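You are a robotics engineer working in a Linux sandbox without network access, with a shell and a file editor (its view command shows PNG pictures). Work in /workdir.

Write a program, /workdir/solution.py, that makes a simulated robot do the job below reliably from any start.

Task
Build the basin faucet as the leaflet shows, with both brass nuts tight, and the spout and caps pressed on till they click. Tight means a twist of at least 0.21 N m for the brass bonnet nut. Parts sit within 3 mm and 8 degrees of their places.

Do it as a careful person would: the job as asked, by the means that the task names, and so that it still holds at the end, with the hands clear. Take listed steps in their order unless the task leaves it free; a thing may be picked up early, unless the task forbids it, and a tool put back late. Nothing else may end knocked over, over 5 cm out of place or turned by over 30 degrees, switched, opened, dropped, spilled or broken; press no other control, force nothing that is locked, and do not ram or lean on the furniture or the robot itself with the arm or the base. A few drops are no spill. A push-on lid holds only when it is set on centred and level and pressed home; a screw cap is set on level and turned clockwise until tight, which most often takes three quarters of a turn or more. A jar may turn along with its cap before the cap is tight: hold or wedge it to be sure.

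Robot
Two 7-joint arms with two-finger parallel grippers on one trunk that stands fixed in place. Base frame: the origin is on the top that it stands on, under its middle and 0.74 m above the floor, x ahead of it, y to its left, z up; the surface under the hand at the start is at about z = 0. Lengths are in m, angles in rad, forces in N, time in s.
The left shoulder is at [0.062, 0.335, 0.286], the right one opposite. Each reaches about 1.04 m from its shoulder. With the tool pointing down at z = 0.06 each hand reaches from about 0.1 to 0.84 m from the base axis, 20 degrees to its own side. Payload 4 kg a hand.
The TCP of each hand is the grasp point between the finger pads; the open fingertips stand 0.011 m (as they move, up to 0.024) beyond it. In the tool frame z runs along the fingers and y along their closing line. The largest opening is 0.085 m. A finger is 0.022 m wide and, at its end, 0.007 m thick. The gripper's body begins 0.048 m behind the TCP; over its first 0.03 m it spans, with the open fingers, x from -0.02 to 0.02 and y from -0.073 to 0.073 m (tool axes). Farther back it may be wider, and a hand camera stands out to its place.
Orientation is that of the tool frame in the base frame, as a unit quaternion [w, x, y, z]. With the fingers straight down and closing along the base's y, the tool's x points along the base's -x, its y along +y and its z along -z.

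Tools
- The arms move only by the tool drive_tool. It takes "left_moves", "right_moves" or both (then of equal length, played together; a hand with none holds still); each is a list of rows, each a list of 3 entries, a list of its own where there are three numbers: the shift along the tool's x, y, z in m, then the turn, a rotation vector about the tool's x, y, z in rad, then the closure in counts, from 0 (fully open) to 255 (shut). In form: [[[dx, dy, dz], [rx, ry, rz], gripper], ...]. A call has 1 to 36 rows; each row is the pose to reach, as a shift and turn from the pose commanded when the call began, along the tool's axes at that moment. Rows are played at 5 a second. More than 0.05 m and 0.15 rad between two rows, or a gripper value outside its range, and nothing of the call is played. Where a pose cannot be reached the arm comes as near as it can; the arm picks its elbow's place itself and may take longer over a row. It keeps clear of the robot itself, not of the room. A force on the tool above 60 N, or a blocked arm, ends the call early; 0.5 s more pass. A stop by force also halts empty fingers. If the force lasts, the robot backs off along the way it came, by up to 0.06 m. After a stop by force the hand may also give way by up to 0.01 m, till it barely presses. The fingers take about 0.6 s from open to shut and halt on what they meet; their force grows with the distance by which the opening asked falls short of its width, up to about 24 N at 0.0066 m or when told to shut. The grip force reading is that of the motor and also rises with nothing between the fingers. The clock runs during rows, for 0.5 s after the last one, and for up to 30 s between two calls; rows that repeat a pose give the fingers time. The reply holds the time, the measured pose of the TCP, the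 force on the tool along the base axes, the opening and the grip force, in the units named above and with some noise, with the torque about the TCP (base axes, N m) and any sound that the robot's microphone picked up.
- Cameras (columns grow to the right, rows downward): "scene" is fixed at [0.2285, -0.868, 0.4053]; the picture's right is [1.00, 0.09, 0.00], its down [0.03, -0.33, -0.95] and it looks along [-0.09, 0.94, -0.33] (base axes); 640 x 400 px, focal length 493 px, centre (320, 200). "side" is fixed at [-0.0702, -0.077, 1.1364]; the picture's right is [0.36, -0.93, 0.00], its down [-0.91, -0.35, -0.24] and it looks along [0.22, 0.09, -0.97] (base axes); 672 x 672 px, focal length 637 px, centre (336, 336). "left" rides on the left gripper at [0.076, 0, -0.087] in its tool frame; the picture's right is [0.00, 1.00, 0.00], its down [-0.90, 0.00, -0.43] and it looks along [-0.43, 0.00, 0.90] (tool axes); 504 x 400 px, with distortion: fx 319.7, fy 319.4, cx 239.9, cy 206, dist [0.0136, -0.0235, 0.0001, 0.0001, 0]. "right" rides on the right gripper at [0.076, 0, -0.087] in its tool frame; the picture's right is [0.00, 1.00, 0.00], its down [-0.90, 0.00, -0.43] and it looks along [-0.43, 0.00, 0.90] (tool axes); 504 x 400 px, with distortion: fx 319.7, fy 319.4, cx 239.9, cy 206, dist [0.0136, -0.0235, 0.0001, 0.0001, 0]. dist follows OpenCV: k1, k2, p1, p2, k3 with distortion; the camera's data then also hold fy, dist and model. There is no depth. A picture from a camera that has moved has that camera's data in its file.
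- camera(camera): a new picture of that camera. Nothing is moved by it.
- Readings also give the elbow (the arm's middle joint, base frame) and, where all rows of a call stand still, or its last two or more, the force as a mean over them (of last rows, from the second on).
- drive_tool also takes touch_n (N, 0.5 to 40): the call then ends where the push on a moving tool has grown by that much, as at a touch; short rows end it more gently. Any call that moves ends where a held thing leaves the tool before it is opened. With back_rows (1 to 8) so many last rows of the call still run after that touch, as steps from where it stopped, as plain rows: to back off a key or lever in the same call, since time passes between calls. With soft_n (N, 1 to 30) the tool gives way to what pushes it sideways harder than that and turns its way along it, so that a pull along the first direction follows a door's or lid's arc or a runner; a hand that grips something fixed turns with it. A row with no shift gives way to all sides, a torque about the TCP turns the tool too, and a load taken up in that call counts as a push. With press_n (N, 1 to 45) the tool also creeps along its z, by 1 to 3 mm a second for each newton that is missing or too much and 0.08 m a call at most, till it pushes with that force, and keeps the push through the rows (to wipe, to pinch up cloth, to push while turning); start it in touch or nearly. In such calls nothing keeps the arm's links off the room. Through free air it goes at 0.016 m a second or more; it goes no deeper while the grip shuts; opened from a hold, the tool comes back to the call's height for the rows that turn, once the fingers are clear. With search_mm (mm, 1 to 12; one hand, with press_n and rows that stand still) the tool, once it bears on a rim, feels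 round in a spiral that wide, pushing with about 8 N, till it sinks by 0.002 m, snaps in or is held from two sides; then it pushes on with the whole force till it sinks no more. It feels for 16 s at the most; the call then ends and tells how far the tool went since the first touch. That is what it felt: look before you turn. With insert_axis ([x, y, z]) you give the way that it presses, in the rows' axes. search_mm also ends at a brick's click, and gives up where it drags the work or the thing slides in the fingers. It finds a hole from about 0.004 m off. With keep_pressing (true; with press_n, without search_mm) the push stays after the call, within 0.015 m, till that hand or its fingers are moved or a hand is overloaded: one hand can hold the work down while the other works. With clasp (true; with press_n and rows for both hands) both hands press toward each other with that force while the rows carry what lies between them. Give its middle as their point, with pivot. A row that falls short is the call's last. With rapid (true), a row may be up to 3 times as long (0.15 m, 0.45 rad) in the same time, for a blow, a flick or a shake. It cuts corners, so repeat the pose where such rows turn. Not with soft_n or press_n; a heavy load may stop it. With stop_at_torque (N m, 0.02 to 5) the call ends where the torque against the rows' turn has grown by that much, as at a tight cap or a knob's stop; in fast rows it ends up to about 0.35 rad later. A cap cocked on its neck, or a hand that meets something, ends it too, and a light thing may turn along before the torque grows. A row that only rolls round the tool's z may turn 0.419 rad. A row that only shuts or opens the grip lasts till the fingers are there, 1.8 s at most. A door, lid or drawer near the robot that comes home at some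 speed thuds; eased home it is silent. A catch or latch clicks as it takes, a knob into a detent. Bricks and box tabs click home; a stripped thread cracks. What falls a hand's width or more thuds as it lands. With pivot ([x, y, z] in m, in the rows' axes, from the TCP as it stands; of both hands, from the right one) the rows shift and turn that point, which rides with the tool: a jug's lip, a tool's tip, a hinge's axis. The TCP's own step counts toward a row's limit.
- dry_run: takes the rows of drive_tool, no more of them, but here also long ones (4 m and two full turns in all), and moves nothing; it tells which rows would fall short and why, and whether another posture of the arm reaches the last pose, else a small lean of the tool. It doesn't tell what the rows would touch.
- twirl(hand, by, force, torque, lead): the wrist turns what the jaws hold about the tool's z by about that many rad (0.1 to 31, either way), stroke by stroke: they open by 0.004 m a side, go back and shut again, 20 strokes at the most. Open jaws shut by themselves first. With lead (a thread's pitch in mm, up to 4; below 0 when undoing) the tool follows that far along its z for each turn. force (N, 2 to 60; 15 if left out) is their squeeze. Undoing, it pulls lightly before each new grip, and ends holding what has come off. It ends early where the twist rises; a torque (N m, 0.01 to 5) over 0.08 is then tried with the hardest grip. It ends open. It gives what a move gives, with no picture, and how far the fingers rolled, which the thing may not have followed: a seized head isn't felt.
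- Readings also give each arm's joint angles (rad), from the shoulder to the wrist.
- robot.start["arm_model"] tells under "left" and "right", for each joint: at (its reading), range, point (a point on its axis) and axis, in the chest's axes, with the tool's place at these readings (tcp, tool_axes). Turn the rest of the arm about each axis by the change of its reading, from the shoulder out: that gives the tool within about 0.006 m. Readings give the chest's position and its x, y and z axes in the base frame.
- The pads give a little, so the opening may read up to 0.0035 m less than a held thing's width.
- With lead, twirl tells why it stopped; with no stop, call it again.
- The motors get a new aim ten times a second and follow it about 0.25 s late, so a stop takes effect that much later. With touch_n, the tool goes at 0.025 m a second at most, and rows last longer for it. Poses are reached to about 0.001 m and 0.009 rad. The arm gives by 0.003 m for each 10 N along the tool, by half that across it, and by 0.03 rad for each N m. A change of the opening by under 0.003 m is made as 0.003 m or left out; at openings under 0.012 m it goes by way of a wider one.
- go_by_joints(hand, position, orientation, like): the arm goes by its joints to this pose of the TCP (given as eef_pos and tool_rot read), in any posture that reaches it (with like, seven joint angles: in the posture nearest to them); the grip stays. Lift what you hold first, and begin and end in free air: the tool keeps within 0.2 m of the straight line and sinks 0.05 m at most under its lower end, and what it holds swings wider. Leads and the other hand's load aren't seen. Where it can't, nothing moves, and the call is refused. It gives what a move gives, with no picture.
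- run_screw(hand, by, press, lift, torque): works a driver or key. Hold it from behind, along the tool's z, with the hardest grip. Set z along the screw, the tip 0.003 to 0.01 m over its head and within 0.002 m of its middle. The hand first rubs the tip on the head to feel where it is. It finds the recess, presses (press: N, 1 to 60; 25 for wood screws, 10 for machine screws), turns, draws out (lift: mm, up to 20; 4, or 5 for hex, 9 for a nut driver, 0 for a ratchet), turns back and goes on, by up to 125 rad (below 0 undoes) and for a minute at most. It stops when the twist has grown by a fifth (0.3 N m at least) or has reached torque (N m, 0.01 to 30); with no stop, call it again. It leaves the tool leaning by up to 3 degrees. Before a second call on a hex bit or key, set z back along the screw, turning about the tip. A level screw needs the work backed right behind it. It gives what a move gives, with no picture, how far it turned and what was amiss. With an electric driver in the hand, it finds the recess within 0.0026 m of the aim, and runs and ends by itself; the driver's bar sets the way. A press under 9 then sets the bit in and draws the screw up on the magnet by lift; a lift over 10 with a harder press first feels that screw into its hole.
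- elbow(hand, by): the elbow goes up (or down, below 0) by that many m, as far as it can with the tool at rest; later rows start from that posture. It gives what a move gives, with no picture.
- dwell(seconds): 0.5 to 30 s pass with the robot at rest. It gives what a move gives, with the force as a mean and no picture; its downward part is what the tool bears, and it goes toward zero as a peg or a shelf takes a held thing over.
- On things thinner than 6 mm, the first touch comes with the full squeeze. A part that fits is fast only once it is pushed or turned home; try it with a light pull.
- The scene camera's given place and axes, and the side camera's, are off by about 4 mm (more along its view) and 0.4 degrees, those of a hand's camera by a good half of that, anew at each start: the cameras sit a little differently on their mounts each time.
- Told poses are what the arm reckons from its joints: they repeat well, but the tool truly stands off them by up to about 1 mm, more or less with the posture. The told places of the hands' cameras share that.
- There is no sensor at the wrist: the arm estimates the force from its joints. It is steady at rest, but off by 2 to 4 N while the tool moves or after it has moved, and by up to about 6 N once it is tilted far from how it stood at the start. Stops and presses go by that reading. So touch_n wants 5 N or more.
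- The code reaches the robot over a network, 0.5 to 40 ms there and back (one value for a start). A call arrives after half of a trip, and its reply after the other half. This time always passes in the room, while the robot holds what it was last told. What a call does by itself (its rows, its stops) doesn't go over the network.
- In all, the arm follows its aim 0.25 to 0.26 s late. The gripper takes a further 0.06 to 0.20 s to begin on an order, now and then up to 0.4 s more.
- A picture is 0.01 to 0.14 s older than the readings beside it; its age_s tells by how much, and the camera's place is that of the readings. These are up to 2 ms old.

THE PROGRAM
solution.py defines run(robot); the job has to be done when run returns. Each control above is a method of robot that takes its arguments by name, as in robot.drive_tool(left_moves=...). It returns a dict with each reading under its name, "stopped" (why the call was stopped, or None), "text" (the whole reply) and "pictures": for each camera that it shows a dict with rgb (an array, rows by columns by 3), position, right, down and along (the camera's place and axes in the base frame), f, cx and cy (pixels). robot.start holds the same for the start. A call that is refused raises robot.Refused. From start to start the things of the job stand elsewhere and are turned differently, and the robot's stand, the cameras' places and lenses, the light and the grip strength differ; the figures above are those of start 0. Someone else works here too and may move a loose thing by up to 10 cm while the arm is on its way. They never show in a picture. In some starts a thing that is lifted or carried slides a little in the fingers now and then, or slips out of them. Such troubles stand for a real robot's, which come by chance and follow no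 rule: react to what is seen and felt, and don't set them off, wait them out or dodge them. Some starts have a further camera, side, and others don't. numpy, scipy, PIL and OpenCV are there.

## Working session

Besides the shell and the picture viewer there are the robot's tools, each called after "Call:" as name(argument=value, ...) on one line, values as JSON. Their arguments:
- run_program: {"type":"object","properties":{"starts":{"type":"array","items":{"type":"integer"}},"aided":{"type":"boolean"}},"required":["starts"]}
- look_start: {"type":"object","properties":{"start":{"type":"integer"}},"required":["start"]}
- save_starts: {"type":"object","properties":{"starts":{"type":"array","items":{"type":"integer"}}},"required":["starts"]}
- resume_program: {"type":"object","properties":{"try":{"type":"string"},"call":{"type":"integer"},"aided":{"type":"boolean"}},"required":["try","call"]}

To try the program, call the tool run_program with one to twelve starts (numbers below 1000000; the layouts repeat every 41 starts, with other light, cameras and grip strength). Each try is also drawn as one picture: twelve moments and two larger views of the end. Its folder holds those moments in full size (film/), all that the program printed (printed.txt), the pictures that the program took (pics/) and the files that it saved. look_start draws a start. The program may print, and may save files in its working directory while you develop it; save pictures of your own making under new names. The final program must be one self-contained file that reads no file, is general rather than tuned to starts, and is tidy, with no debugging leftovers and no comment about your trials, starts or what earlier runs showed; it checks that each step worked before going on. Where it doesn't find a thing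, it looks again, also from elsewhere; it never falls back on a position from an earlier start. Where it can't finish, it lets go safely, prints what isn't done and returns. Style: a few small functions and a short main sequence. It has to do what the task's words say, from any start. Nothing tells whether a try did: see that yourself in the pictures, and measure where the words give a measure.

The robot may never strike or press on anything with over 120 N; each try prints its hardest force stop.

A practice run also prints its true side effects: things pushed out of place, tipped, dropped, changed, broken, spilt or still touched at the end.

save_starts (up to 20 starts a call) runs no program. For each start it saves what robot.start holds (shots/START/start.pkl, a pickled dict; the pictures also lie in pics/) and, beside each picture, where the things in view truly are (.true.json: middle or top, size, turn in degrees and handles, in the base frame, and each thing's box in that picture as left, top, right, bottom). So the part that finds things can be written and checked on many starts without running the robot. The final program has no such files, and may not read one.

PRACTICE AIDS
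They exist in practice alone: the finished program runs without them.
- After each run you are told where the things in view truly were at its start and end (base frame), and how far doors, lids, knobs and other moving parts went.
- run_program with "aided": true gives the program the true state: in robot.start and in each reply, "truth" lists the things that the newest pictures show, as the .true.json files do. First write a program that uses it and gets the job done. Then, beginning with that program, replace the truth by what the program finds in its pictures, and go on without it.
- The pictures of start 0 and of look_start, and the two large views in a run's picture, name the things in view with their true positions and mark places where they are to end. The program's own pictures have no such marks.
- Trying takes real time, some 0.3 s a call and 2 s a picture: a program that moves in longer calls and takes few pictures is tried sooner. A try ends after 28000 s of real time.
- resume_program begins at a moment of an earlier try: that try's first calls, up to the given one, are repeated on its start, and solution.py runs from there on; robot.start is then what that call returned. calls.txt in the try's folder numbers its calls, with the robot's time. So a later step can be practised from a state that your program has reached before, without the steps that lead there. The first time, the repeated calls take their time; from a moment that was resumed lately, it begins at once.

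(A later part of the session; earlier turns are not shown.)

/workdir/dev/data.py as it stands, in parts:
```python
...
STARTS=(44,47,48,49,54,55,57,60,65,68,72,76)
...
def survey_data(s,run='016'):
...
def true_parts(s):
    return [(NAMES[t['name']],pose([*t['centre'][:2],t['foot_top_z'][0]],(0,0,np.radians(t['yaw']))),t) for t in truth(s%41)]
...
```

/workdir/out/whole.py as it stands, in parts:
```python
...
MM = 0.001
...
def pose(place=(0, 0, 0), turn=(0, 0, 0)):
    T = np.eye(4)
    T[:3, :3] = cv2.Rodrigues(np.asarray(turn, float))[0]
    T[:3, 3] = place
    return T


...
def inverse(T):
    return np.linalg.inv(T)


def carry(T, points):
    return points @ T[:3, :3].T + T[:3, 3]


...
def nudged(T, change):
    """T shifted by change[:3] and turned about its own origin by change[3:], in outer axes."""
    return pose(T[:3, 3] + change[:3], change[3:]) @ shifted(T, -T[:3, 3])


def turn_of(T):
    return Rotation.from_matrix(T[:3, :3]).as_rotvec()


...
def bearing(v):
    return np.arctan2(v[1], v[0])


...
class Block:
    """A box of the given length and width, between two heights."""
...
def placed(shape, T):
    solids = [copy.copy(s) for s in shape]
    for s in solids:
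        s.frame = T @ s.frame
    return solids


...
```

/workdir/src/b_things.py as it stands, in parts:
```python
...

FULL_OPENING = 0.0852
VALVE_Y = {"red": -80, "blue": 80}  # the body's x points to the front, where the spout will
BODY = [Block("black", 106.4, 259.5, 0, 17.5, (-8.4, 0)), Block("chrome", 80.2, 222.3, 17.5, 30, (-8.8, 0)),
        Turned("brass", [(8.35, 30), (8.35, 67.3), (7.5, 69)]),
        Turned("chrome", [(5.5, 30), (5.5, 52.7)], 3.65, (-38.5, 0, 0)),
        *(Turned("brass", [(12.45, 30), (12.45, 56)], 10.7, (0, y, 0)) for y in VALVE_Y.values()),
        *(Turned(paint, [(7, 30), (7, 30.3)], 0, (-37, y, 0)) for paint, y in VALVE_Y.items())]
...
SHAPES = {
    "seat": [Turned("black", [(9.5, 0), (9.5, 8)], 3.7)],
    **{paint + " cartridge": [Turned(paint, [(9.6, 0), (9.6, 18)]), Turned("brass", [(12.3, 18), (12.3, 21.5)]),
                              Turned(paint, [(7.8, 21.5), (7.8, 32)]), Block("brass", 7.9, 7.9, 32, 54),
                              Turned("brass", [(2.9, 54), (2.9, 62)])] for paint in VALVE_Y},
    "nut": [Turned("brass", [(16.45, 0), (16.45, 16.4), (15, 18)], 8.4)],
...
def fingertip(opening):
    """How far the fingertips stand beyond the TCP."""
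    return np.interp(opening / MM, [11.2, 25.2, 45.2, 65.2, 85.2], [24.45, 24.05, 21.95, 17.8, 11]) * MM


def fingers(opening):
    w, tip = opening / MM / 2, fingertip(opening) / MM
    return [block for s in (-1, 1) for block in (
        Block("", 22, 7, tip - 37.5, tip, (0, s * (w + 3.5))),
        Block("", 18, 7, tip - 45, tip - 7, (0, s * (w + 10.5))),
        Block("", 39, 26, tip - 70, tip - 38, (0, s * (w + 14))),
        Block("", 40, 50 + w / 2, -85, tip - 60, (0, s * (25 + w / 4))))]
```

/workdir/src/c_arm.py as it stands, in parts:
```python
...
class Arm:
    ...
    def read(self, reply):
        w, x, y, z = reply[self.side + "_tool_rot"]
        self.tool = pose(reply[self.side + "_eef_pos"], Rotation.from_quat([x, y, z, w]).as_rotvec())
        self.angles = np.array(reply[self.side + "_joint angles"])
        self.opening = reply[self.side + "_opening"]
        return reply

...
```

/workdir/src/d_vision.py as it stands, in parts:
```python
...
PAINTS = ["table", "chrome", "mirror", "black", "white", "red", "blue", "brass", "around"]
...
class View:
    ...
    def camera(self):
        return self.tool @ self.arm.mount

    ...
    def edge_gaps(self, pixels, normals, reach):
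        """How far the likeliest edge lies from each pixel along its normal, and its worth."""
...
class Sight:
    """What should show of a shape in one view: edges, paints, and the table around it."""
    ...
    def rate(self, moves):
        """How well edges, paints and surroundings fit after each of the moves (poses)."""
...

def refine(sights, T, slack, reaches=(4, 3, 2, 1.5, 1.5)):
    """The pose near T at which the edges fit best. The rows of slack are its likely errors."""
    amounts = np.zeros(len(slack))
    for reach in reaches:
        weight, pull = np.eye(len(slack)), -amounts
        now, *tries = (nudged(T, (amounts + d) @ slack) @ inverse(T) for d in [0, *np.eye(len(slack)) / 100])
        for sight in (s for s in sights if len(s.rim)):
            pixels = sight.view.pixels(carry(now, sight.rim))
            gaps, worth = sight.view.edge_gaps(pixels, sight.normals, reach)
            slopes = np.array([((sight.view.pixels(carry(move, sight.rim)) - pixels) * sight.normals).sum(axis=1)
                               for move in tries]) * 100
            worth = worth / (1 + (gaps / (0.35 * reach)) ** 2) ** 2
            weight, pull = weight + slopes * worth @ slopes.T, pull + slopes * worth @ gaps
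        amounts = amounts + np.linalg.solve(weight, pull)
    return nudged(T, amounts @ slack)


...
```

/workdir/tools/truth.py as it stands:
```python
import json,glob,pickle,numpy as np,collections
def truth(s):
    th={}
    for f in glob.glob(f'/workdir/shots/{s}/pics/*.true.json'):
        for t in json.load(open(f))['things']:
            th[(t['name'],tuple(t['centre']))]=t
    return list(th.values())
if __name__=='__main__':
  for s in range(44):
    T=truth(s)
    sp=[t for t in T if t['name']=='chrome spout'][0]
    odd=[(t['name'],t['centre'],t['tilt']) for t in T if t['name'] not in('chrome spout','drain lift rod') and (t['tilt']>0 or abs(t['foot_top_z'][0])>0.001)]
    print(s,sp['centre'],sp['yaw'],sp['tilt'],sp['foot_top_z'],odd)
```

View /workdir/out/a.png

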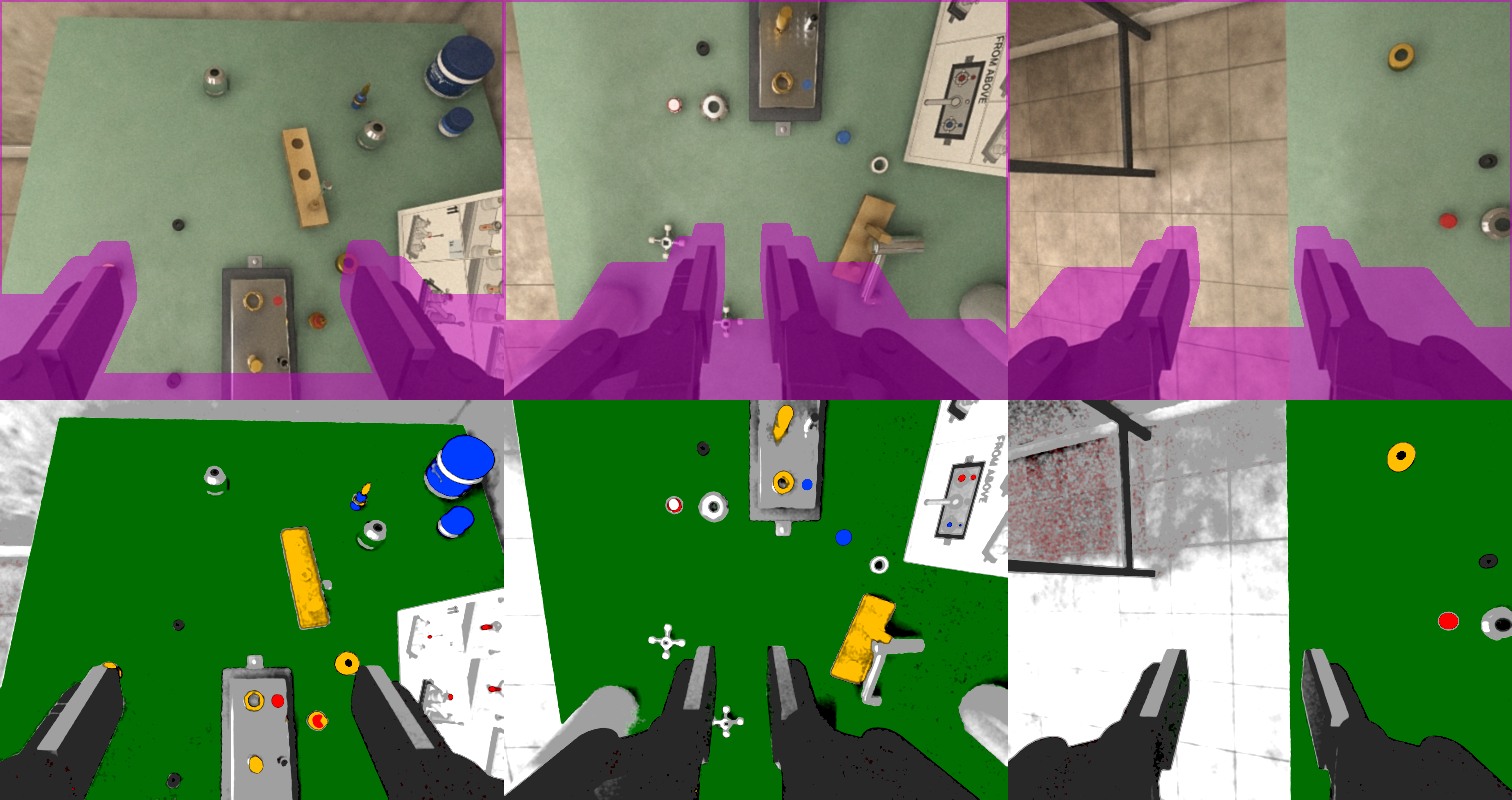

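```bash
cd /workdir && python - <<'EOF'
s=open('src/b_things.py').read()
i=s.index('def fingers(')
s=s[:i]+'''def fingers(opening):
    w, tip = opening / MM / 2, fingertip(opening) / MM
    return [Block("", length, outer - inner, foot, top, (0, side * (inner + outer) / 2))
            for side in (-1, 1) for length, inner, outer, foot, top in (
                (22, w, w + 7, tip - 37.5, tip), (15, w + 7, w + 10, tip - 45, tip - 8),
                (15, w + 10, w + 14, tip - 45, tip - 24), (27, w + 2, w + 28, tip - 70, tip - 43),
                (27, w + 10, 58 + w / 2.8, -66, tip - 58))]


def pad_marks(opening):
    """The light face and the far edge of each pad, which a hand's camera always sees."""
    w, tip = opening / MM / 2, fingertip(opening) / MM
    return [mark for side in (-1, 1) for mark in (
        Block("chrome", 0.01, 5.1, tip - 37.3, tip - 3.4, (10.95, side * (w + 4.12))),
        Block("black", 0.01, 0.01, tip - 34, tip - 6, (-10.95, side * (w + 0.09))))]
'''
open('src/b_things.py','w').write(s)
s=open('src/d_vision.py').read()
i=s.index('def refine(')
s=s[:i]+'''def adjust(sights, moves, count, reaches=(4, 3, 2, 1.5, 1.5)):
    """The amounts, each likely within 1, whose moves(amounts) lay each sight's edges on the picture's."""
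    amounts = np.zeros(count)
    for reach in reaches:
        weight, pull = np.eye(count), -amounts
        for sight, now, *tries in zip(sights, *(moves(amounts + d) for d in [0, *np.eye(count) / 100])):
            if len(sight.rim):
                pixels = sight.view.pixels(carry(now, sight.rim))
                gaps, worth = sight.view.edge_gaps(pixels, sight.normals, reach)
                slopes = 100 * np.array([((sight.view.pixels(carry(move, sight.rim)) - pixels) * sight.normals)
                                         .sum(axis=1) for move in tries])
                worth = worth / (1 + (gaps / (0.35 * reach)) ** 2) ** 2
                weight, pull = weight + slopes * worth @ slopes.T, pull + slopes * worth @ gaps
        amounts = amounts + np.linalg.solve(weight, pull)
    return amounts


def play(shift, turn, axes=np.eye(4)):
    """Likely errors of a pose along (mm) and about (degrees) three axes, one to a row."""
    return np.diag([*np.multiply(shift, MM), *np.radians(turn)]) @ np.kron(np.eye(2), axes[:3, :3].T)


def refine(views, shape, T, slack, reaches=(4, 3, 2, 1.5, 1.5), **sight):
    """The pose near T at which a shape's edges fit best."""
    sights = [Sight(view, placed(shape, T), **sight) for view in views]
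    amounts = adjust(sights, lambda a: [nudged(T, a @ slack) @ inverse(T)] * len(sights), 6, reaches)
    return nudged(T, amounts @ slack)


def shifts(*steps):
    """Poses for all shifts made of the given steps along x, y and z."""
    moves = np.tile(np.eye(4), (np.prod([np.size(s) for s in steps]), 1, 1))
    moves[:, :3, 3] = np.stack(np.meshgrid(*steps, indexing="ij"), axis=-1).reshape(-1, 3)
    return moves


def calibrate_on_fingers(arm, views):
    """Shifts the camera on its mount till the pads show where they are."""
    steps = np.arange(-7, 7.1, 0.5) * MM
    moves, fit = shifts(steps, steps, steps), 0
    for view in {round(view.opening, 2): view for view in views}.values():
        sight = Sight(view, placed(pad_marks(view.opening), view.tool), held=True)
        fit += np.hstack([sight.rate(view.tool @ some @ inverse(view.tool))[:, 0] for some in np.array_split(moves, 30)])
    arm.mount = inverse(moves[fit.argmax()]) @ arm.mount
    return fit.max()


def calibrate(arms, views, body):
    """Fits both cameras' mounts and the body's pose to the pads and the body in all views."""
    pads = [Sight(view, placed(pad_marks(view.opening), view.tool), held=True) for view in views]
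    bodies = [Sight(view, placed(BODY, body)) for view in views]
    slack = {arm: play((2,) * 3, (0.3,) * 3) for arm in arms}
    lay = play((5, 5, 0.3), (0.02, 0.02, 1))

    def fitted(amounts):
        mounts = {arm: arm.mount @ nudged(np.eye(4), a @ slack[arm]) for arm, a in zip(arms, amounts.reshape(3, 6))}
        return mounts, nudged(body, amounts[12:] @ lay)

    def moves(amounts):
        mounts, found = fitted(amounts)
        seeming = [view.camera @ inverse(view.tool @ mounts[view.arm]) for view in views]
        return seeming + [move @ found @ inverse(body) for move in seeming]

    mounts, found = fitted(adjust(pads + bodies, moves, 18, (4, 4, 3, 3, 2, 2, 1.5, 1.5)))
    for arm in arms:
        arm.mount = mounts[arm]
    return found


# ---------------------------------------------------------------- finding things on the table

def level_grid(cell):
    return np.stack(np.meshgrid(*(np.arange(a, b, cell) for a, b in AREA), 0.0, indexing="ij"), axis=-1)[:, :, 0]


def plan_view(views, paint, height):
    """The share of a paint at that height all over the table, as a mean of the views."""
    total, count, grid = 0, 0.3, level_grid(3 * MM) + height * Z
    for view in views:
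        cells = view.cells(grid)
        total = total + view.paints[(*cells, PAINTS.index(paint))] / 255 * view.clear[cells]
        count = count + view.clear[cells]
    return (total / count).astype(np.float32)


def spots(views, paint, height, radius, count):
    """Where patches of a paint and of about that radius show on the table."""
    def blur(share, times):
        return cv2.GaussianBlur(share, (0, 0), times * radius / (3 * MM))
    share = plan_view(views, paint, height)
    patch = (blur(share, 0.6) - blur(share, 1.5)) * blur(plan_view(views, "around", height), 1.5)
    patch[patch < cv2.dilate(patch, np.ones((5, 5)))] = 0
    best = np.argsort(-patch, axis=None)[:count]
    return level_grid(3 * MM).reshape(-1, 3)[best[patch.flat[best] > 0.01]]


def best_views(views, place, count):
    showing = [view for view in views if view.clear[view.cells(place)]]
    return sorted(showing, key=lambda view: np.linalg.norm(view.camera[:3, 3] - place))[:count]


def match(views, shape, T, span, step):
    """The best fit of a shape within a level shift of span from T: its marks and its pose."""
    steps = np.arange(-span, span + step / 2, step)
    moves, marks, shares = shifts(steps, steps, 0), 0, 1e-3
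    for view in views:
        sight = Sight(view, placed(shape, T))
        marks, shares = marks + sight.rate(moves) * sight.share, shares + sight.share
    marks = marks / max(shares, 0.6) * np.ones((len(moves), 3))
    best = marks.sum(axis=1).argmax()
    return marks[best], moves[best] @ T


def find_body(views):
    """The body's pose, from its dark base, its brass and its red and blue dots."""
    table = plan_view(views, "table", 0.01)
    _, labels, stats, middles = cv2.connectedComponentsWithStats(cv2.erode(np.uint8(table < 0.5), np.ones((19, 19))))
    found = []
    for label in np.flatnonzero((stats[:, cv2.CC_STAT_AREA] > 500) & (stats[:, cv2.CC_STAT_AREA] < 4000)):
        middle, sides, degrees = cv2.minAreaRect(level_grid(3 * MM)[labels == label][:, :2].astype(np.float32))
        for half in (0, 1):
            T = pose((*middle, 0), Z * (np.radians(degrees + 90 * (sides[0] > sides[1])) + np.pi * half))
            near = best_views(views, T[:3, 3], 3)
            T = max((match(near, BODY, T @ pose(0.0084 * X, Z * turn), 0.024, 0.003) for turn in (-0.1, -0.05, 0, 0.05, 0.1)),
                    key=lambda m: m[0].sum())[1]
            T = refine(near, BODY, T, play((5, 5, 0), (0, 0, 3)), (6, 5, 4, 3))
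            found.append((match(near, BODY, T, 0.004, 0.002)[0], match(near, BODY[-2:], T, 0.004, 0.002)[0][1], T))
    return found
'''
open('src/d_vision.py','w').write(s)
s=open('src/b_things.py').read()
s=s.replace("FULL_OPENING = 0.0852\n","AREA = ((-0.15, 1.25), (-0.95, 0.95))  # of the room that is searched, along x and y\nFULL_OPENING = 0.0852\n")
open('src/b_things.py','w').write(s)
EOF
cat > dev/o5.py <<'EOF'
from data import *
for s in STARTS:
    arms,views=survey_data(s); t=time.time()
    f=[calibrate_on_fingers(a,[v for v in views if v.arm is a]) for a in arms.values()]; t1=time.time()
    m0=[(a.mount-a.told_mount)[:3,3]*1e3 for a in arms.values()]
    found=find_body(views); t2=time.time(); found.sort(key=lambda f:-f[0].sum()-f[1])
    body=calibrate(list(arms.values()),views,found[0][2]); t3=time.time()
    print(s,np.array(f),*m0,[(f[0].round(2),round(f[1],2)) for f in found[:3]],np.round([t1-t,t2-t1,t3-t2],1))
    print('    ',body[:3,3],np.degrees(bearing(body[:3,0])).round(2),*[((a.mount-a.told_mount)[:3,3]*1e3,np.degrees(turn_of(inverse(a.told_mount)@a.mount))) for a in arms.values()])
    E={k:[] for k in arms}
    for n,T,t in true_parts(s):
        if t['tilt']>0 or n not in('seat','nut','bushing','blue cap'): continue
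        for v in best_views(views,T[:3,3],4):
            m,F=match([v],SHAPES[n],T,.008,.002)
            if m.sum()>2.2: E[v.arm.side].append((refine([v],SHAPES[n],F,play((3,3,0),(0,0,0)))-T)[:2,3]*1e3)
    print('    ',*[(np.mean(e,0).round(1),np.std(e,0).round(1)) for e in E.values()])
    pickle.dump(({k:a.mount for k,a in arms.items()},body),open(f'../out/cal{s}.pkl','wb'))
EOF
cd dev && python o5.py
```

```text
44 [2.107 2.068] [ 1.5  2.  -2. ] [-0.5 -0.5 -1. ] [(array([0.51, 0.71, 0.75]), np.float64(0.93)), (array([0.28, 0.62, 0.74]), np.float64(0.06)), (array([0.11, 0.47, 0.94]), np.float64(0.08))] [9.1 3.4 1.2]
     [ 0.51   0.046 -0.   ] 89.97 (array([ 1.469,  1.119, -1.948]), array([-0.094,  0.299, -0.18 ])) (array([ 0.066, -0.447, -0.806]), array([-0.226,  0.006,  0.156]))
     (array([0.1, 1.1]), array([0.3, 0.7])) (array([-0.3,  0.9]), array([0.4, 0.4]))
47 [2.034 1.914] [1.  1.5 6. ] [-1.5 -1.5 -1. ] [(array([0.45, 0.79, 0.73]), np.float64(0.95)), (array([0.16, 0.68, 0.79]), np.float64(0.0))] [8.3 1.9 0.9]
     [ 0.309 -0.238 -0.   ] 179.9 (array([1.151, 1.027, 5.804]), array([-0.003,  0.069, -0.305])) (array([-1.694, -1.561, -1.383]), array([ 0.253, -0.006,  0.223]))
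     (array([3.5, 2.3]), array([0.1, 0.5])) (array([4.1, 2.1]), array([0.5, 0.3]))
48 [2.092 2.068] [ 1.5  1.  -0.5] [-0.5 -3.5 -4. ] [(array([0.53, 0.73, 0.84]), np.float64(0.96)), (array([0.29, 0.58, 0.84]), np.float64(0.0))] [9.7 2.7 1.2]
     [ 0.306 -0.041 -0.   ] 179.95 (array([ 1.328,  0.449, -0.228]), array([-0.056,  0.22 , -0.169])) (array([-0.392, -4.107, -4.444]), array([ 0.086,  0.134, -0.282]))
     (array([ 1.5, -1.2]), array([0.6, 0.5])) (array([ 0.7, -0.3]), array([0.4, 0.4]))
49 [1.899 2.097] [-2.5  1.   3. ] [-1.5  0.  -0.5] [(array([0.51, 0.74, 0.86]), np.float64(0.96)), (array([0.3 , 0.63, 0.85]), np.float64(0.0))] [8.5 1.7 0.8]
     [ 0.304  0.16  -0.   ] 179.91 (array([-2.701,  0.139,  2.578]), array([0.232, 0.406, 0.269])) (array([-1.323,  0.123, -0.311]), array([-0.11 ,  0.017,  0.204]))
     (array([-0.8,  0.5]), array([0.4, 0.5])) (array([-1.3, -1.5]), array([0.4, 0.4]))
54 [2.029 2.081] [3.  0.5 2. ] [ 3.5  1.5 -2.5] [(array([0.46, 0.73, 0.72]), np.float64(0.94)), (array([0.26, 0.64, 0.72]), np.float64(0.0))] [6.3 1.4 0.7]
     [ 0.511  0.044 -0.   ] 89.91 (array([2.439, 0.397, 1.705]), array([0.314, 0.225, 0.169])) (array([ 3.734,  1.367, -2.586]), array([-0.096,  0.   , -0.032]))
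     (array([ 1.1, -1.4]), array([0.4, 0.4])) (array([ 1.1, -1.1]), array([0.5, 0.4]))
55 [2.132 1.959] [1.5 0.  2. ] [ 1.  -1.  -0.5] [(array([0.5 , 0.75, 0.74]), np.float64(0.94)), (array([0.28, 0.65, 0.74]), np.float64(0.0)), (array([0.01, 0.22, 0.82]), np.float64(0.0))] [7.  2.2 0.8]
     [0.512 0.046 0.   ] 89.87 (array([ 1.871, -0.046,  1.701]), array([-0.126,  0.066, -0.037])) (array([ 1.642, -1.022, -0.689]), array([-0.312, -0.126, -0.127]))
     (array([2. , 1.5]), array([0.3, 0.7])) (array([1.9, 1.7]), array([0.4, 0.4]))
57 [2.082 2.043] [-0.5  0.5  1.5] [ 1.5  0.  -1. ] [(array([0.53, 0.72, 0.88]), np.float64(0.96)), (array([0.25, 0.59, 0.87]), np.float64(0.0))] [6.7 1.6 0.8]
     [ 0.307 -0.141 -0.   ] 179.93 (array([-0.939,  0.82 ,  1.129]), array([ 0.358, -0.158,  0.137])) (array([ 0.934,  0.219, -1.658]), array([0.379, 0.003, 0.031]))
     (array([ 2. , -1.7]), array([0.4, 1. ])) (array([ 2.3, -0.6]), array([0.3, 0.4]))
60 [2.089 2.1  ] [ 2.5 -2.5 -1.5] [-3.   0.   3.5] [(array([0.55, 0.73, 0.88]), np.float64(0.95)), (array([0.28, 0.6 , 0.88]), np.float64(0.01))] [7.3 1.6 0.8]
     [ 0.307 -0.141 -0.   ] 179.88 (array([ 2.956, -2.966, -1.276]), array([-0.203,  0.314,  0.069])) (array([-3.019, -0.229,  3.227]), array([ 0.195,  0.034, -0.178]))
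     (array([ 1.3, -0.2]), array([0.5, 0.7])) (array([ 1.2, -0.9]), array([0.5, 0.6]))
65 [2.133 2.128] [ 1.  -1.5 -2. ] [ 0. -1.  2.] [(array([0.49, 0.76, 0.87]), np.float64(0.94)), (array([0.24, 0.6 , 0.87]), np.float64(0.0))] [8.1 2.2 1.3]
     [0.308 0.059 0.   ] -179.98 (array([ 1.11 , -1.322, -2.443]), array([-0.   , -0.115, -0.092])) (array([ 0.007, -1.153,  2.133]), array([-0.053,  0.202,  0.206]))
     (array([ 2.6, -0.8]), array([0.3, 0.5])) (array([ 2.1, -0.5]), array([0.4, 0.4]))
68 [1.984 1.914] [ 0.  -0.5 -1. ] [ 1.5  2.  -2.5] [(array([0.48, 0.71, 0.82]), np.float64(0.93)), (array([0.26, 0.65, 0.83]), np.float64(0.0))] [8.5 1.4 0.8]
     [ 0.51   0.045 -0.   ] 89.9 (array([-0.126, -0.551, -0.738]), array([-0.036, -0.114, -0.123])) (array([ 1.516,  2.187, -2.364]), array([-0.056,  0.   , -0.072]))
     (array([ 0.2, -0.7]), array([0.8, 0.6])) (array([-0.3, -0.5]), array([0.3, 0.6]))
72 [2.151 2.168] [-1.  1.  3.] [-0.5  2.   0. ] [(array([0.55, 0.73, 0.87]), np.float64(0.95)), (array([0.28, 0.59, 0.88]), np.float64(0.0))] [7.8 2.  0.8]
     [0.308 0.059 0.   ] -179.92 (array([-1.081,  0.907,  3.02 ]), array([ 0.064, -0.003, -0.225])) (array([-0.548,  1.649, -0.191]), array([ 0.122,  0.19 , -0.079]))
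     (array([ 2.5, -1.4]), array([0.3, 0.2])) (array([ 1.9, -0.7]), array([0.4, 0.5]))
76 [2.168 1.964] [1.5 0.5 7. ] [-1.5  1.5  2.5] [(array([0.42, 0.74, 0.85]), np.float64(0.9)), (array([0.23, 0.68, 0.86]), np.float64(0.0))] [9.3 1.6 0.8]
     [0.511 0.047 0.   ] 89.97 (array([1.9  , 0.385, 7.172]), array([-0.229,  0.093,  0.065])) (array([-1.921,  0.684,  2.325]), array([ 0.201,  0.415, -0.173]))
     (array([1.4, 1.5]), array([0.3, 0.3])) (array([1.3, 2.1]), array([0.4, 0.3]))
```

```bash
cd /workdir && ls -la . src dev && wc -l src/*.py
```

```text
.:
total 56
drwxr-xr-x 10 agent agent  4096 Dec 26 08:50 .
drwxr-xr-x 22 root  root   4096 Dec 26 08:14 ..
drwxr-xr-x  2 agent agent  4096 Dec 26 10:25 dev
drwxr-xr-x  2 agent agent  4096 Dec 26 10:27 out
drwxr-xr-x  2 agent agent  4096 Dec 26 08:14 pics
drwxr-xr-x 28 agent agent  4096 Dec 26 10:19 runs
drwxr-xr-x 46 agent agent  4096 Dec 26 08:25 shots
-rw-r--r--  1 agent agent 12152 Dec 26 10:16 solution.py
drwxr-xr-x  2 agent agent  4096 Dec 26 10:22 src
drwxr-xr-x  3 agent agent  4096 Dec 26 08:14 start0
drwxr-xr-x  2 agent agent  4096 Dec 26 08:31 tools

dev:
total 108
drwxr-xr-x  2 agent agent 4096 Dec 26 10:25 .
drwxr-xr-x 10 agent agent 4096 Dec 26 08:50 ..
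-rw-r--r--  1 agent agent 2166 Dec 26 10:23 data.py
-rw-r--r--  1 agent agent 1025 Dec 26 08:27 e1.py
-rw-r--r--  1 agent agent 2243 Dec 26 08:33 e2.py
-rw-r--r--  1 agent agent  550 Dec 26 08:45 e3.py
-rw-r--r--  1 agent agent 1572 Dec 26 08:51 e4.py
-rw-r--r--  1 agent agent 3826 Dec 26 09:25 e5.py
-rw-r--r--  1 agent agent 1650 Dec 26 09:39 e6.py
-rw-r--r--  1 agent agent  443 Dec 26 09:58 e7.py
-rw-r--r--  1 agent agent  850 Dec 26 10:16 e8.py
-rw-r--r--  1 agent agent 5681 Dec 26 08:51 lib0.py
-rw-r--r--  1 agent agent 3126 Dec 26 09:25 lib1.py
-rw-r--r--  1 agent agent 1284 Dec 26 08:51 m1.py
-rw-r--r--  1 agent agent 1783 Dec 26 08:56 m2.py
-rw-r--r--  1 agent agent 1220 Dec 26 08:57 m3.py
-rw-r--r--  1 agent agent 1203 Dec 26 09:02 m4.py
-rw-r--r--  1 agent agent 3335 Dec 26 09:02 m5.py
-rw-r--r--  1 agent agent 4617 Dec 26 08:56 measure.py
-rw-r--r--  1 agent agent 1485 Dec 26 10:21 o1.py
-rw-r--r--  1 agent agent  613 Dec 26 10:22 o2.py
-rw-r--r--  1 agent agent 2131 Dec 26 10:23 o3.py
-rw-r--r--  1 agent agent  870 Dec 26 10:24 o4.py
-rw-r--r--  1 agent agent 1225 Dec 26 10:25 o5.py
-rw-r--r--  1 agent agent  260 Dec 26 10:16 stub.py

src:
total 44
drwxr-xr-x  2 agent agent  4096 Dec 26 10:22 .
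drwxr-xr-x 10 agent agent  4096 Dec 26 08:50 ..
-rw-r--r--  1 agent agent  6053 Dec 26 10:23 a_geometry.py
-rw-r--r--  1 agent agent  3402 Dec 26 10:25 b_things.py
-rw-r--r--  1 agent agent  5233 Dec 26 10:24 c_arm.py
-rw-r--r--  1 agent agent 14028 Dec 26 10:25 d_vision.py
  174 src/a_geometry.py
   55 src/b_things.py
  102 src/c_arm.py
  269 src/d_vision.py
  600 total
```

```bash
cd /workdir && cat src/a_geometry.py src/b_things.py
```

```text
"""Builds the basin faucet as its leaflet shows.

The hand cameras find the faucet body and its parts by matching solid models to edges and
colours. Each part is looked at before the grasp, in the fingers, and in its place.
"""
import copy
import itertools
from dataclasses import dataclass, field

import cv2
import numpy as np
from scipy.spatial.transform import Rotation

MM = 0.001
X, Y, Z = np.eye(3)


class Trouble(Exception):
    """A step did not work."""


# ---------------------------------------------------------------- poses (4 x 4 matrices)

def pose(place=(0, 0, 0), turn=(0, 0, 0)):
    T = np.eye(4)
    T[:3, :3] = cv2.Rodrigues(np.asarray(turn, float))[0]
    T[:3, 3] = place
    return T


def pose_of_axes(place, *axes):
    T = pose(place)
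    T[:3, :3] = Rotation.from_matrix(np.column_stack(axes)).as_matrix()
    return T


def inverse(T):
    return np.linalg.inv(T)


def carry(T, points):
    return points @ T[:3, :3].T + T[:3, 3]


def shifted(T, by):
    return pose(by) @ T


def nudged(T, change):
    """T shifted by change[:3] and turned about its own origin by change[3:], in outer axes."""
    return pose(T[:3, 3] + change[:3], change[3:]) @ shifted(T, -T[:3, 3])


def turn_of(T):
    return Rotation.from_matrix(T[:3, :3]).as_rotvec()


def unit(v):
    return v / np.maximum(np.linalg.norm(v, axis=-1, keepdims=True), 1e-12)


def bearing(v):
    return np.arctan2(v[1], v[0])


def angle_between(a, b):
    return np.arccos(np.clip(unit(a) @ unit(b), -1, 1))


def wrapped(angle, period=2 * np.pi):
    return (angle + period / 2) % period - period / 2


def apart(a, b):
    """Level distance between two poses."""
    return np.linalg.norm(a[:2, 3] - b[:2, 3])


# ---------------------------------------------------------------- solid models (given in mm)

def line_points(a, b, step):
    n = int(np.clip(np.linalg.norm(b - a) / step, 1, 40))
    return a + (b - a) * ((np.arange(n) + 0.5) / n)[:, None], np.tile(unit(b - a), (n, 1))


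def ring_points(radius, height, step):
    a = np.linspace(0, 2 * np.pi, int(np.clip(2 * np.pi * radius / step, 8, 64)), endpoint=False)
    return (np.column_stack([radius * np.cos(a), radius * np.sin(a), np.full_like(a, height)]),
            np.column_stack([-np.sin(a), np.cos(a), 0 * a]))


class Turned:
    """A solid of revolution with (radius, height) corners, from its foot up."""

    def __init__(self, paint, corners, bore=0.0, place=(0, 0, 0), turn=(0, 0, 0)):
        self.paint, self.bore = paint, bore * MM
        self.corners = np.array(corners) * MM
        self.frame = pose(np.array(place) * MM, turn)

    def holds(self, p, slack):
        r, (radii, heights) = np.hypot(p[..., 0], p[..., 1]), self.corners.T
        return ((p[..., 2] > heights[0] - slack) & (p[..., 2] < heights[-1] + slack)
                & (r < np.interp(p[..., 2], heights, radii) + slack) & (r > self.bore - slack * (self.bore > 0)))

    def edges(self, eye, step):
        lines = [ring_points(r, z, step) for r, z in self.corners]
        if self.bore:
            lines += [ring_points(self.bore, z, step) for z in self.corners[[0, -1], 1]]
        for (r0, z0), (r1, z1) in zip(self.corners, self.corners[1:]):
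            grazing = (r0 + (eye[2] - z0) * (r1 - r0) / (z1 - z0)) / (np.hypot(*eye[:2]) + 1e-9)
            if abs(grazing) < 1 and z1 - z0 > step:
                for a in bearing(eye) + np.array([-1, 1]) * np.arccos(grazing):
                    out = np.array([np.cos(a), np.sin(a), 0])
                    lines.append(line_points(r0 * out + z0 * Z, r1 * out + z1 * Z, step))
        return lines

    def skin(self, step):
        path = np.vstack([[self.bore, self.corners[0, 1]], self.corners, [self.bore, self.corners[-1, 1]]])
        for a, b in zip(path, path[1:]):
            for (r, z), (dr, dz) in zip(*line_points(a, b, step)):
                points, ways = ring_points(r, z, step)
                yield points, np.cross(ways, Z) * dz - Z * dr


class Block:
    """A box of the given length and width, between two heights."""

    def __init__(self, paint, length, width, foot, top, place=(0, 0)):
        self.paint = paint
        self.half = np.array([length, width, top - foot]) * MM / 2
        self.frame = pose(np.array([*place, (foot + top) / 2]) * MM)
        self.vertices = np.array(list(itertools.product((-1, 1), repeat=3))) * self.half

    def holds(self, p, slack):
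        return (np.abs(p) < self.half + slack).all(axis=-1)

    def edges(self, eye, step):
        return [line_points(a, b, step) for a, b in itertools.combinations(self.vertices, 2) if (a != b).sum() == 1]

    def skin(self, step):
        grids = [line_points(np.array([-h]), np.array([h]), step)[0][:, 0] for h in self.half]
        for k, sign in itertools.product(range(3), (-1, 1)):
            face = np.meshgrid(*grids[:k], sign * self.half[k], *grids[k + 1:])
            yield np.stack(face, axis=-1).reshape(-1, 3), np.tile(sign * np.eye(3)[k], (face[0].size, 1))


def placed(shape, T):
    solids = [copy.copy(s) for s in shape]
    for s in solids:
        s.frame = T @ s.frame
    return solids


def inside(shape, points, slack=0.0):
    return np.any([s.holds(carry(inverse(s.frame), points), slack) for s in shape], axis=0)


def in_sight(shape, points, eye):
    along = np.geomspace(0.7 * MM, 0.12, 26)[:, None, None]
    return ~inside(shape, points + along * unit(eye - points), -0.15 * MM).any(axis=0)


def edges_of(shape, eye, step):
    """Points on the edges of a shape as seen from eye, and the edges' directions there."""
    lines = [(carry(s.frame, points), ways @ s.frame[:3, :3].T)
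             for s in shape for points, ways in s.edges(carry(inverse(s.frame), eye), step)]
    return map(np.vstack, zip(*lines))


def skin_of(shape, step):
    """Points all over a shape, with their normals and paints."""
    patches = [(carry(s.frame, points), normals @ s.frame[:3, :3].T, [s.paint] * len(points))
               for s in shape for points, normals in s.skin(step)]
    return map(np.concatenate, zip(*patches))


# ---------------------------------------------------------------- the things

AREA = ((-0.15, 1.25), (-0.95, 0.95))  # of the room that is searched, along x and y
FULL_OPENING = 0.0852
VALVE_Y = {"red": -80, "blue": 80}  # the body's x points to the front, where the spout will
BODY = [Block("black", 106.4, 259.5, 0, 17.5, (-8.4, 0)), Block("chrome", 80.2, 222.3, 17.5, 30, (-8.8, 0)),
        Turned("brass", [(8.35, 30), (8.35, 67.3), (7.5, 69)]),
        Turned("chrome", [(5.5, 30), (5.5, 52.7)], 3.65, (-38.5, 0, 0)),
        *(Turned("brass", [(12.45, 30), (12.45, 56)], 10.7, (0, y, 0)) for y in VALVE_Y.values()),
        *(Turned(paint, [(7, 30), (7, 30.3)], 0, (-37, y, 0)) for paint, y in VALVE_Y.items())]
SIDEWAYS = [(0, np.pi / 2, 0), (0, -np.pi / 2, 0), (np.pi / 2, 0, 0), (-np.pi / 2, 0, 0)]
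SHAPES = {
    "seat": [Turned("black", [(9.5, 0), (9.5, 8)], 3.7)],
    **{paint + " cartridge": [Turned(paint, [(9.6, 0), (9.6, 18)]), Turned("brass", [(12.3, 18), (12.3, 21.5)]),
                              Turned(paint, [(7.8, 21.5), (7.8, 32)]), Block("brass", 7.9, 7.9, 32, 54),
                              Turned("brass", [(2.9, 54), (2.9, 62)])] for paint in VALVE_Y},
    "nut": [Turned("brass", [(16.45, 0), (16.45, 16.4), (15, 18)], 8.4)],
    "cover": [Turned("chrome", [(22.8, 0), (22.8, 9.1), (20.9, 12.3), (20.9, 33.3), (13.85, 42)], 8.75)],
    "bushing": [Turned("white", [(13, 0), (13, 10)], 9)],
    "collar": [Turned("chrome", [(22, 0), (22, 9), (16.1, 14)], 9.1)],
    "spout": [Turned("chrome", [(15, 0), (14.1, 80), (10.6, 83.7)]),
              Turned("chrome", [(8.45, 13), (8.45, 100)], 0, (0, 0, 72.6), (0, 1.6, 0)),
              Turned("chrome", [(11.3, 48.7), (11.3, 59.7)], 0, (103.1, 0, 0))],
    "handle": [Turned("chrome", [(9.9, 0), (9.9, 20)], 5),
               *(Turned("chrome", [(3.1, 9.9), (3.1, 20)], 0, (0, 0, 12), turn) for turn in SIDEWAYS),
               *(Turned("white", [(3.6, 20), (5.2, 22), (5.2, 27.5), (3.6, 29.5)], 0, (0, 0, 12), turn)
                 for turn in SIDEWAYS)],
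    **{paint + " cap": [Turned("chrome", [(10.45, 0), (10.45, 9.8)]), Turned(paint, [(10.45, 9.8), (8.6, 13)])]
       for paint in VALVE_Y},
    "rod": [Turned("chrome", [(2.45, 0), (2.45, 96.4)]),
            Turned("chrome", [(4, 96.4), (7.05, 99.6), (7.05, 110.7), (4.85, 113)])]}


def fingertip(opening):
    """How far the fingertips stand beyond the TCP."""
    return np.interp(opening / MM, [11.2, 25.2, 45.2, 65.2, 85.2], [24.45, 24.05, 21.95, 17.8, 11]) * MM


def fingers(opening):
    w, tip = opening / MM / 2, fingertip(opening) / MM
    return [Block("", length, outer - inner, foot, top, (0, side * (inner + outer) / 2))
            for side in (-1, 1) for length, inner, outer, foot, top in (
                (22, w, w + 7, tip - 37.5, tip), (15, w + 7, w + 10, tip - 45, tip - 8),
                (15, w + 10, w + 14, tip - 45, tip - 24), (27, w + 2, w + 28, tip - 70, tip - 43),
                (27, w + 10, 58 + w / 2.8, -66, tip - 58))]


def pad_marks(opening):
    """The light face and the far edge of each pad, which a hand's camera always sees."""
    w, tip = opening / MM / 2, fingertip(opening) / MM
    return [mark for side in (-1, 1) for mark in (
        Block("chrome", 0.01, 5.1, tip - 37.3, tip - 3.4, (10.95, side * (w + 4.12))),
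        Block("black", 0.01, 0.01, tip - 34, tip - 6, (-10.95, side * (w + 0.09))))]
```

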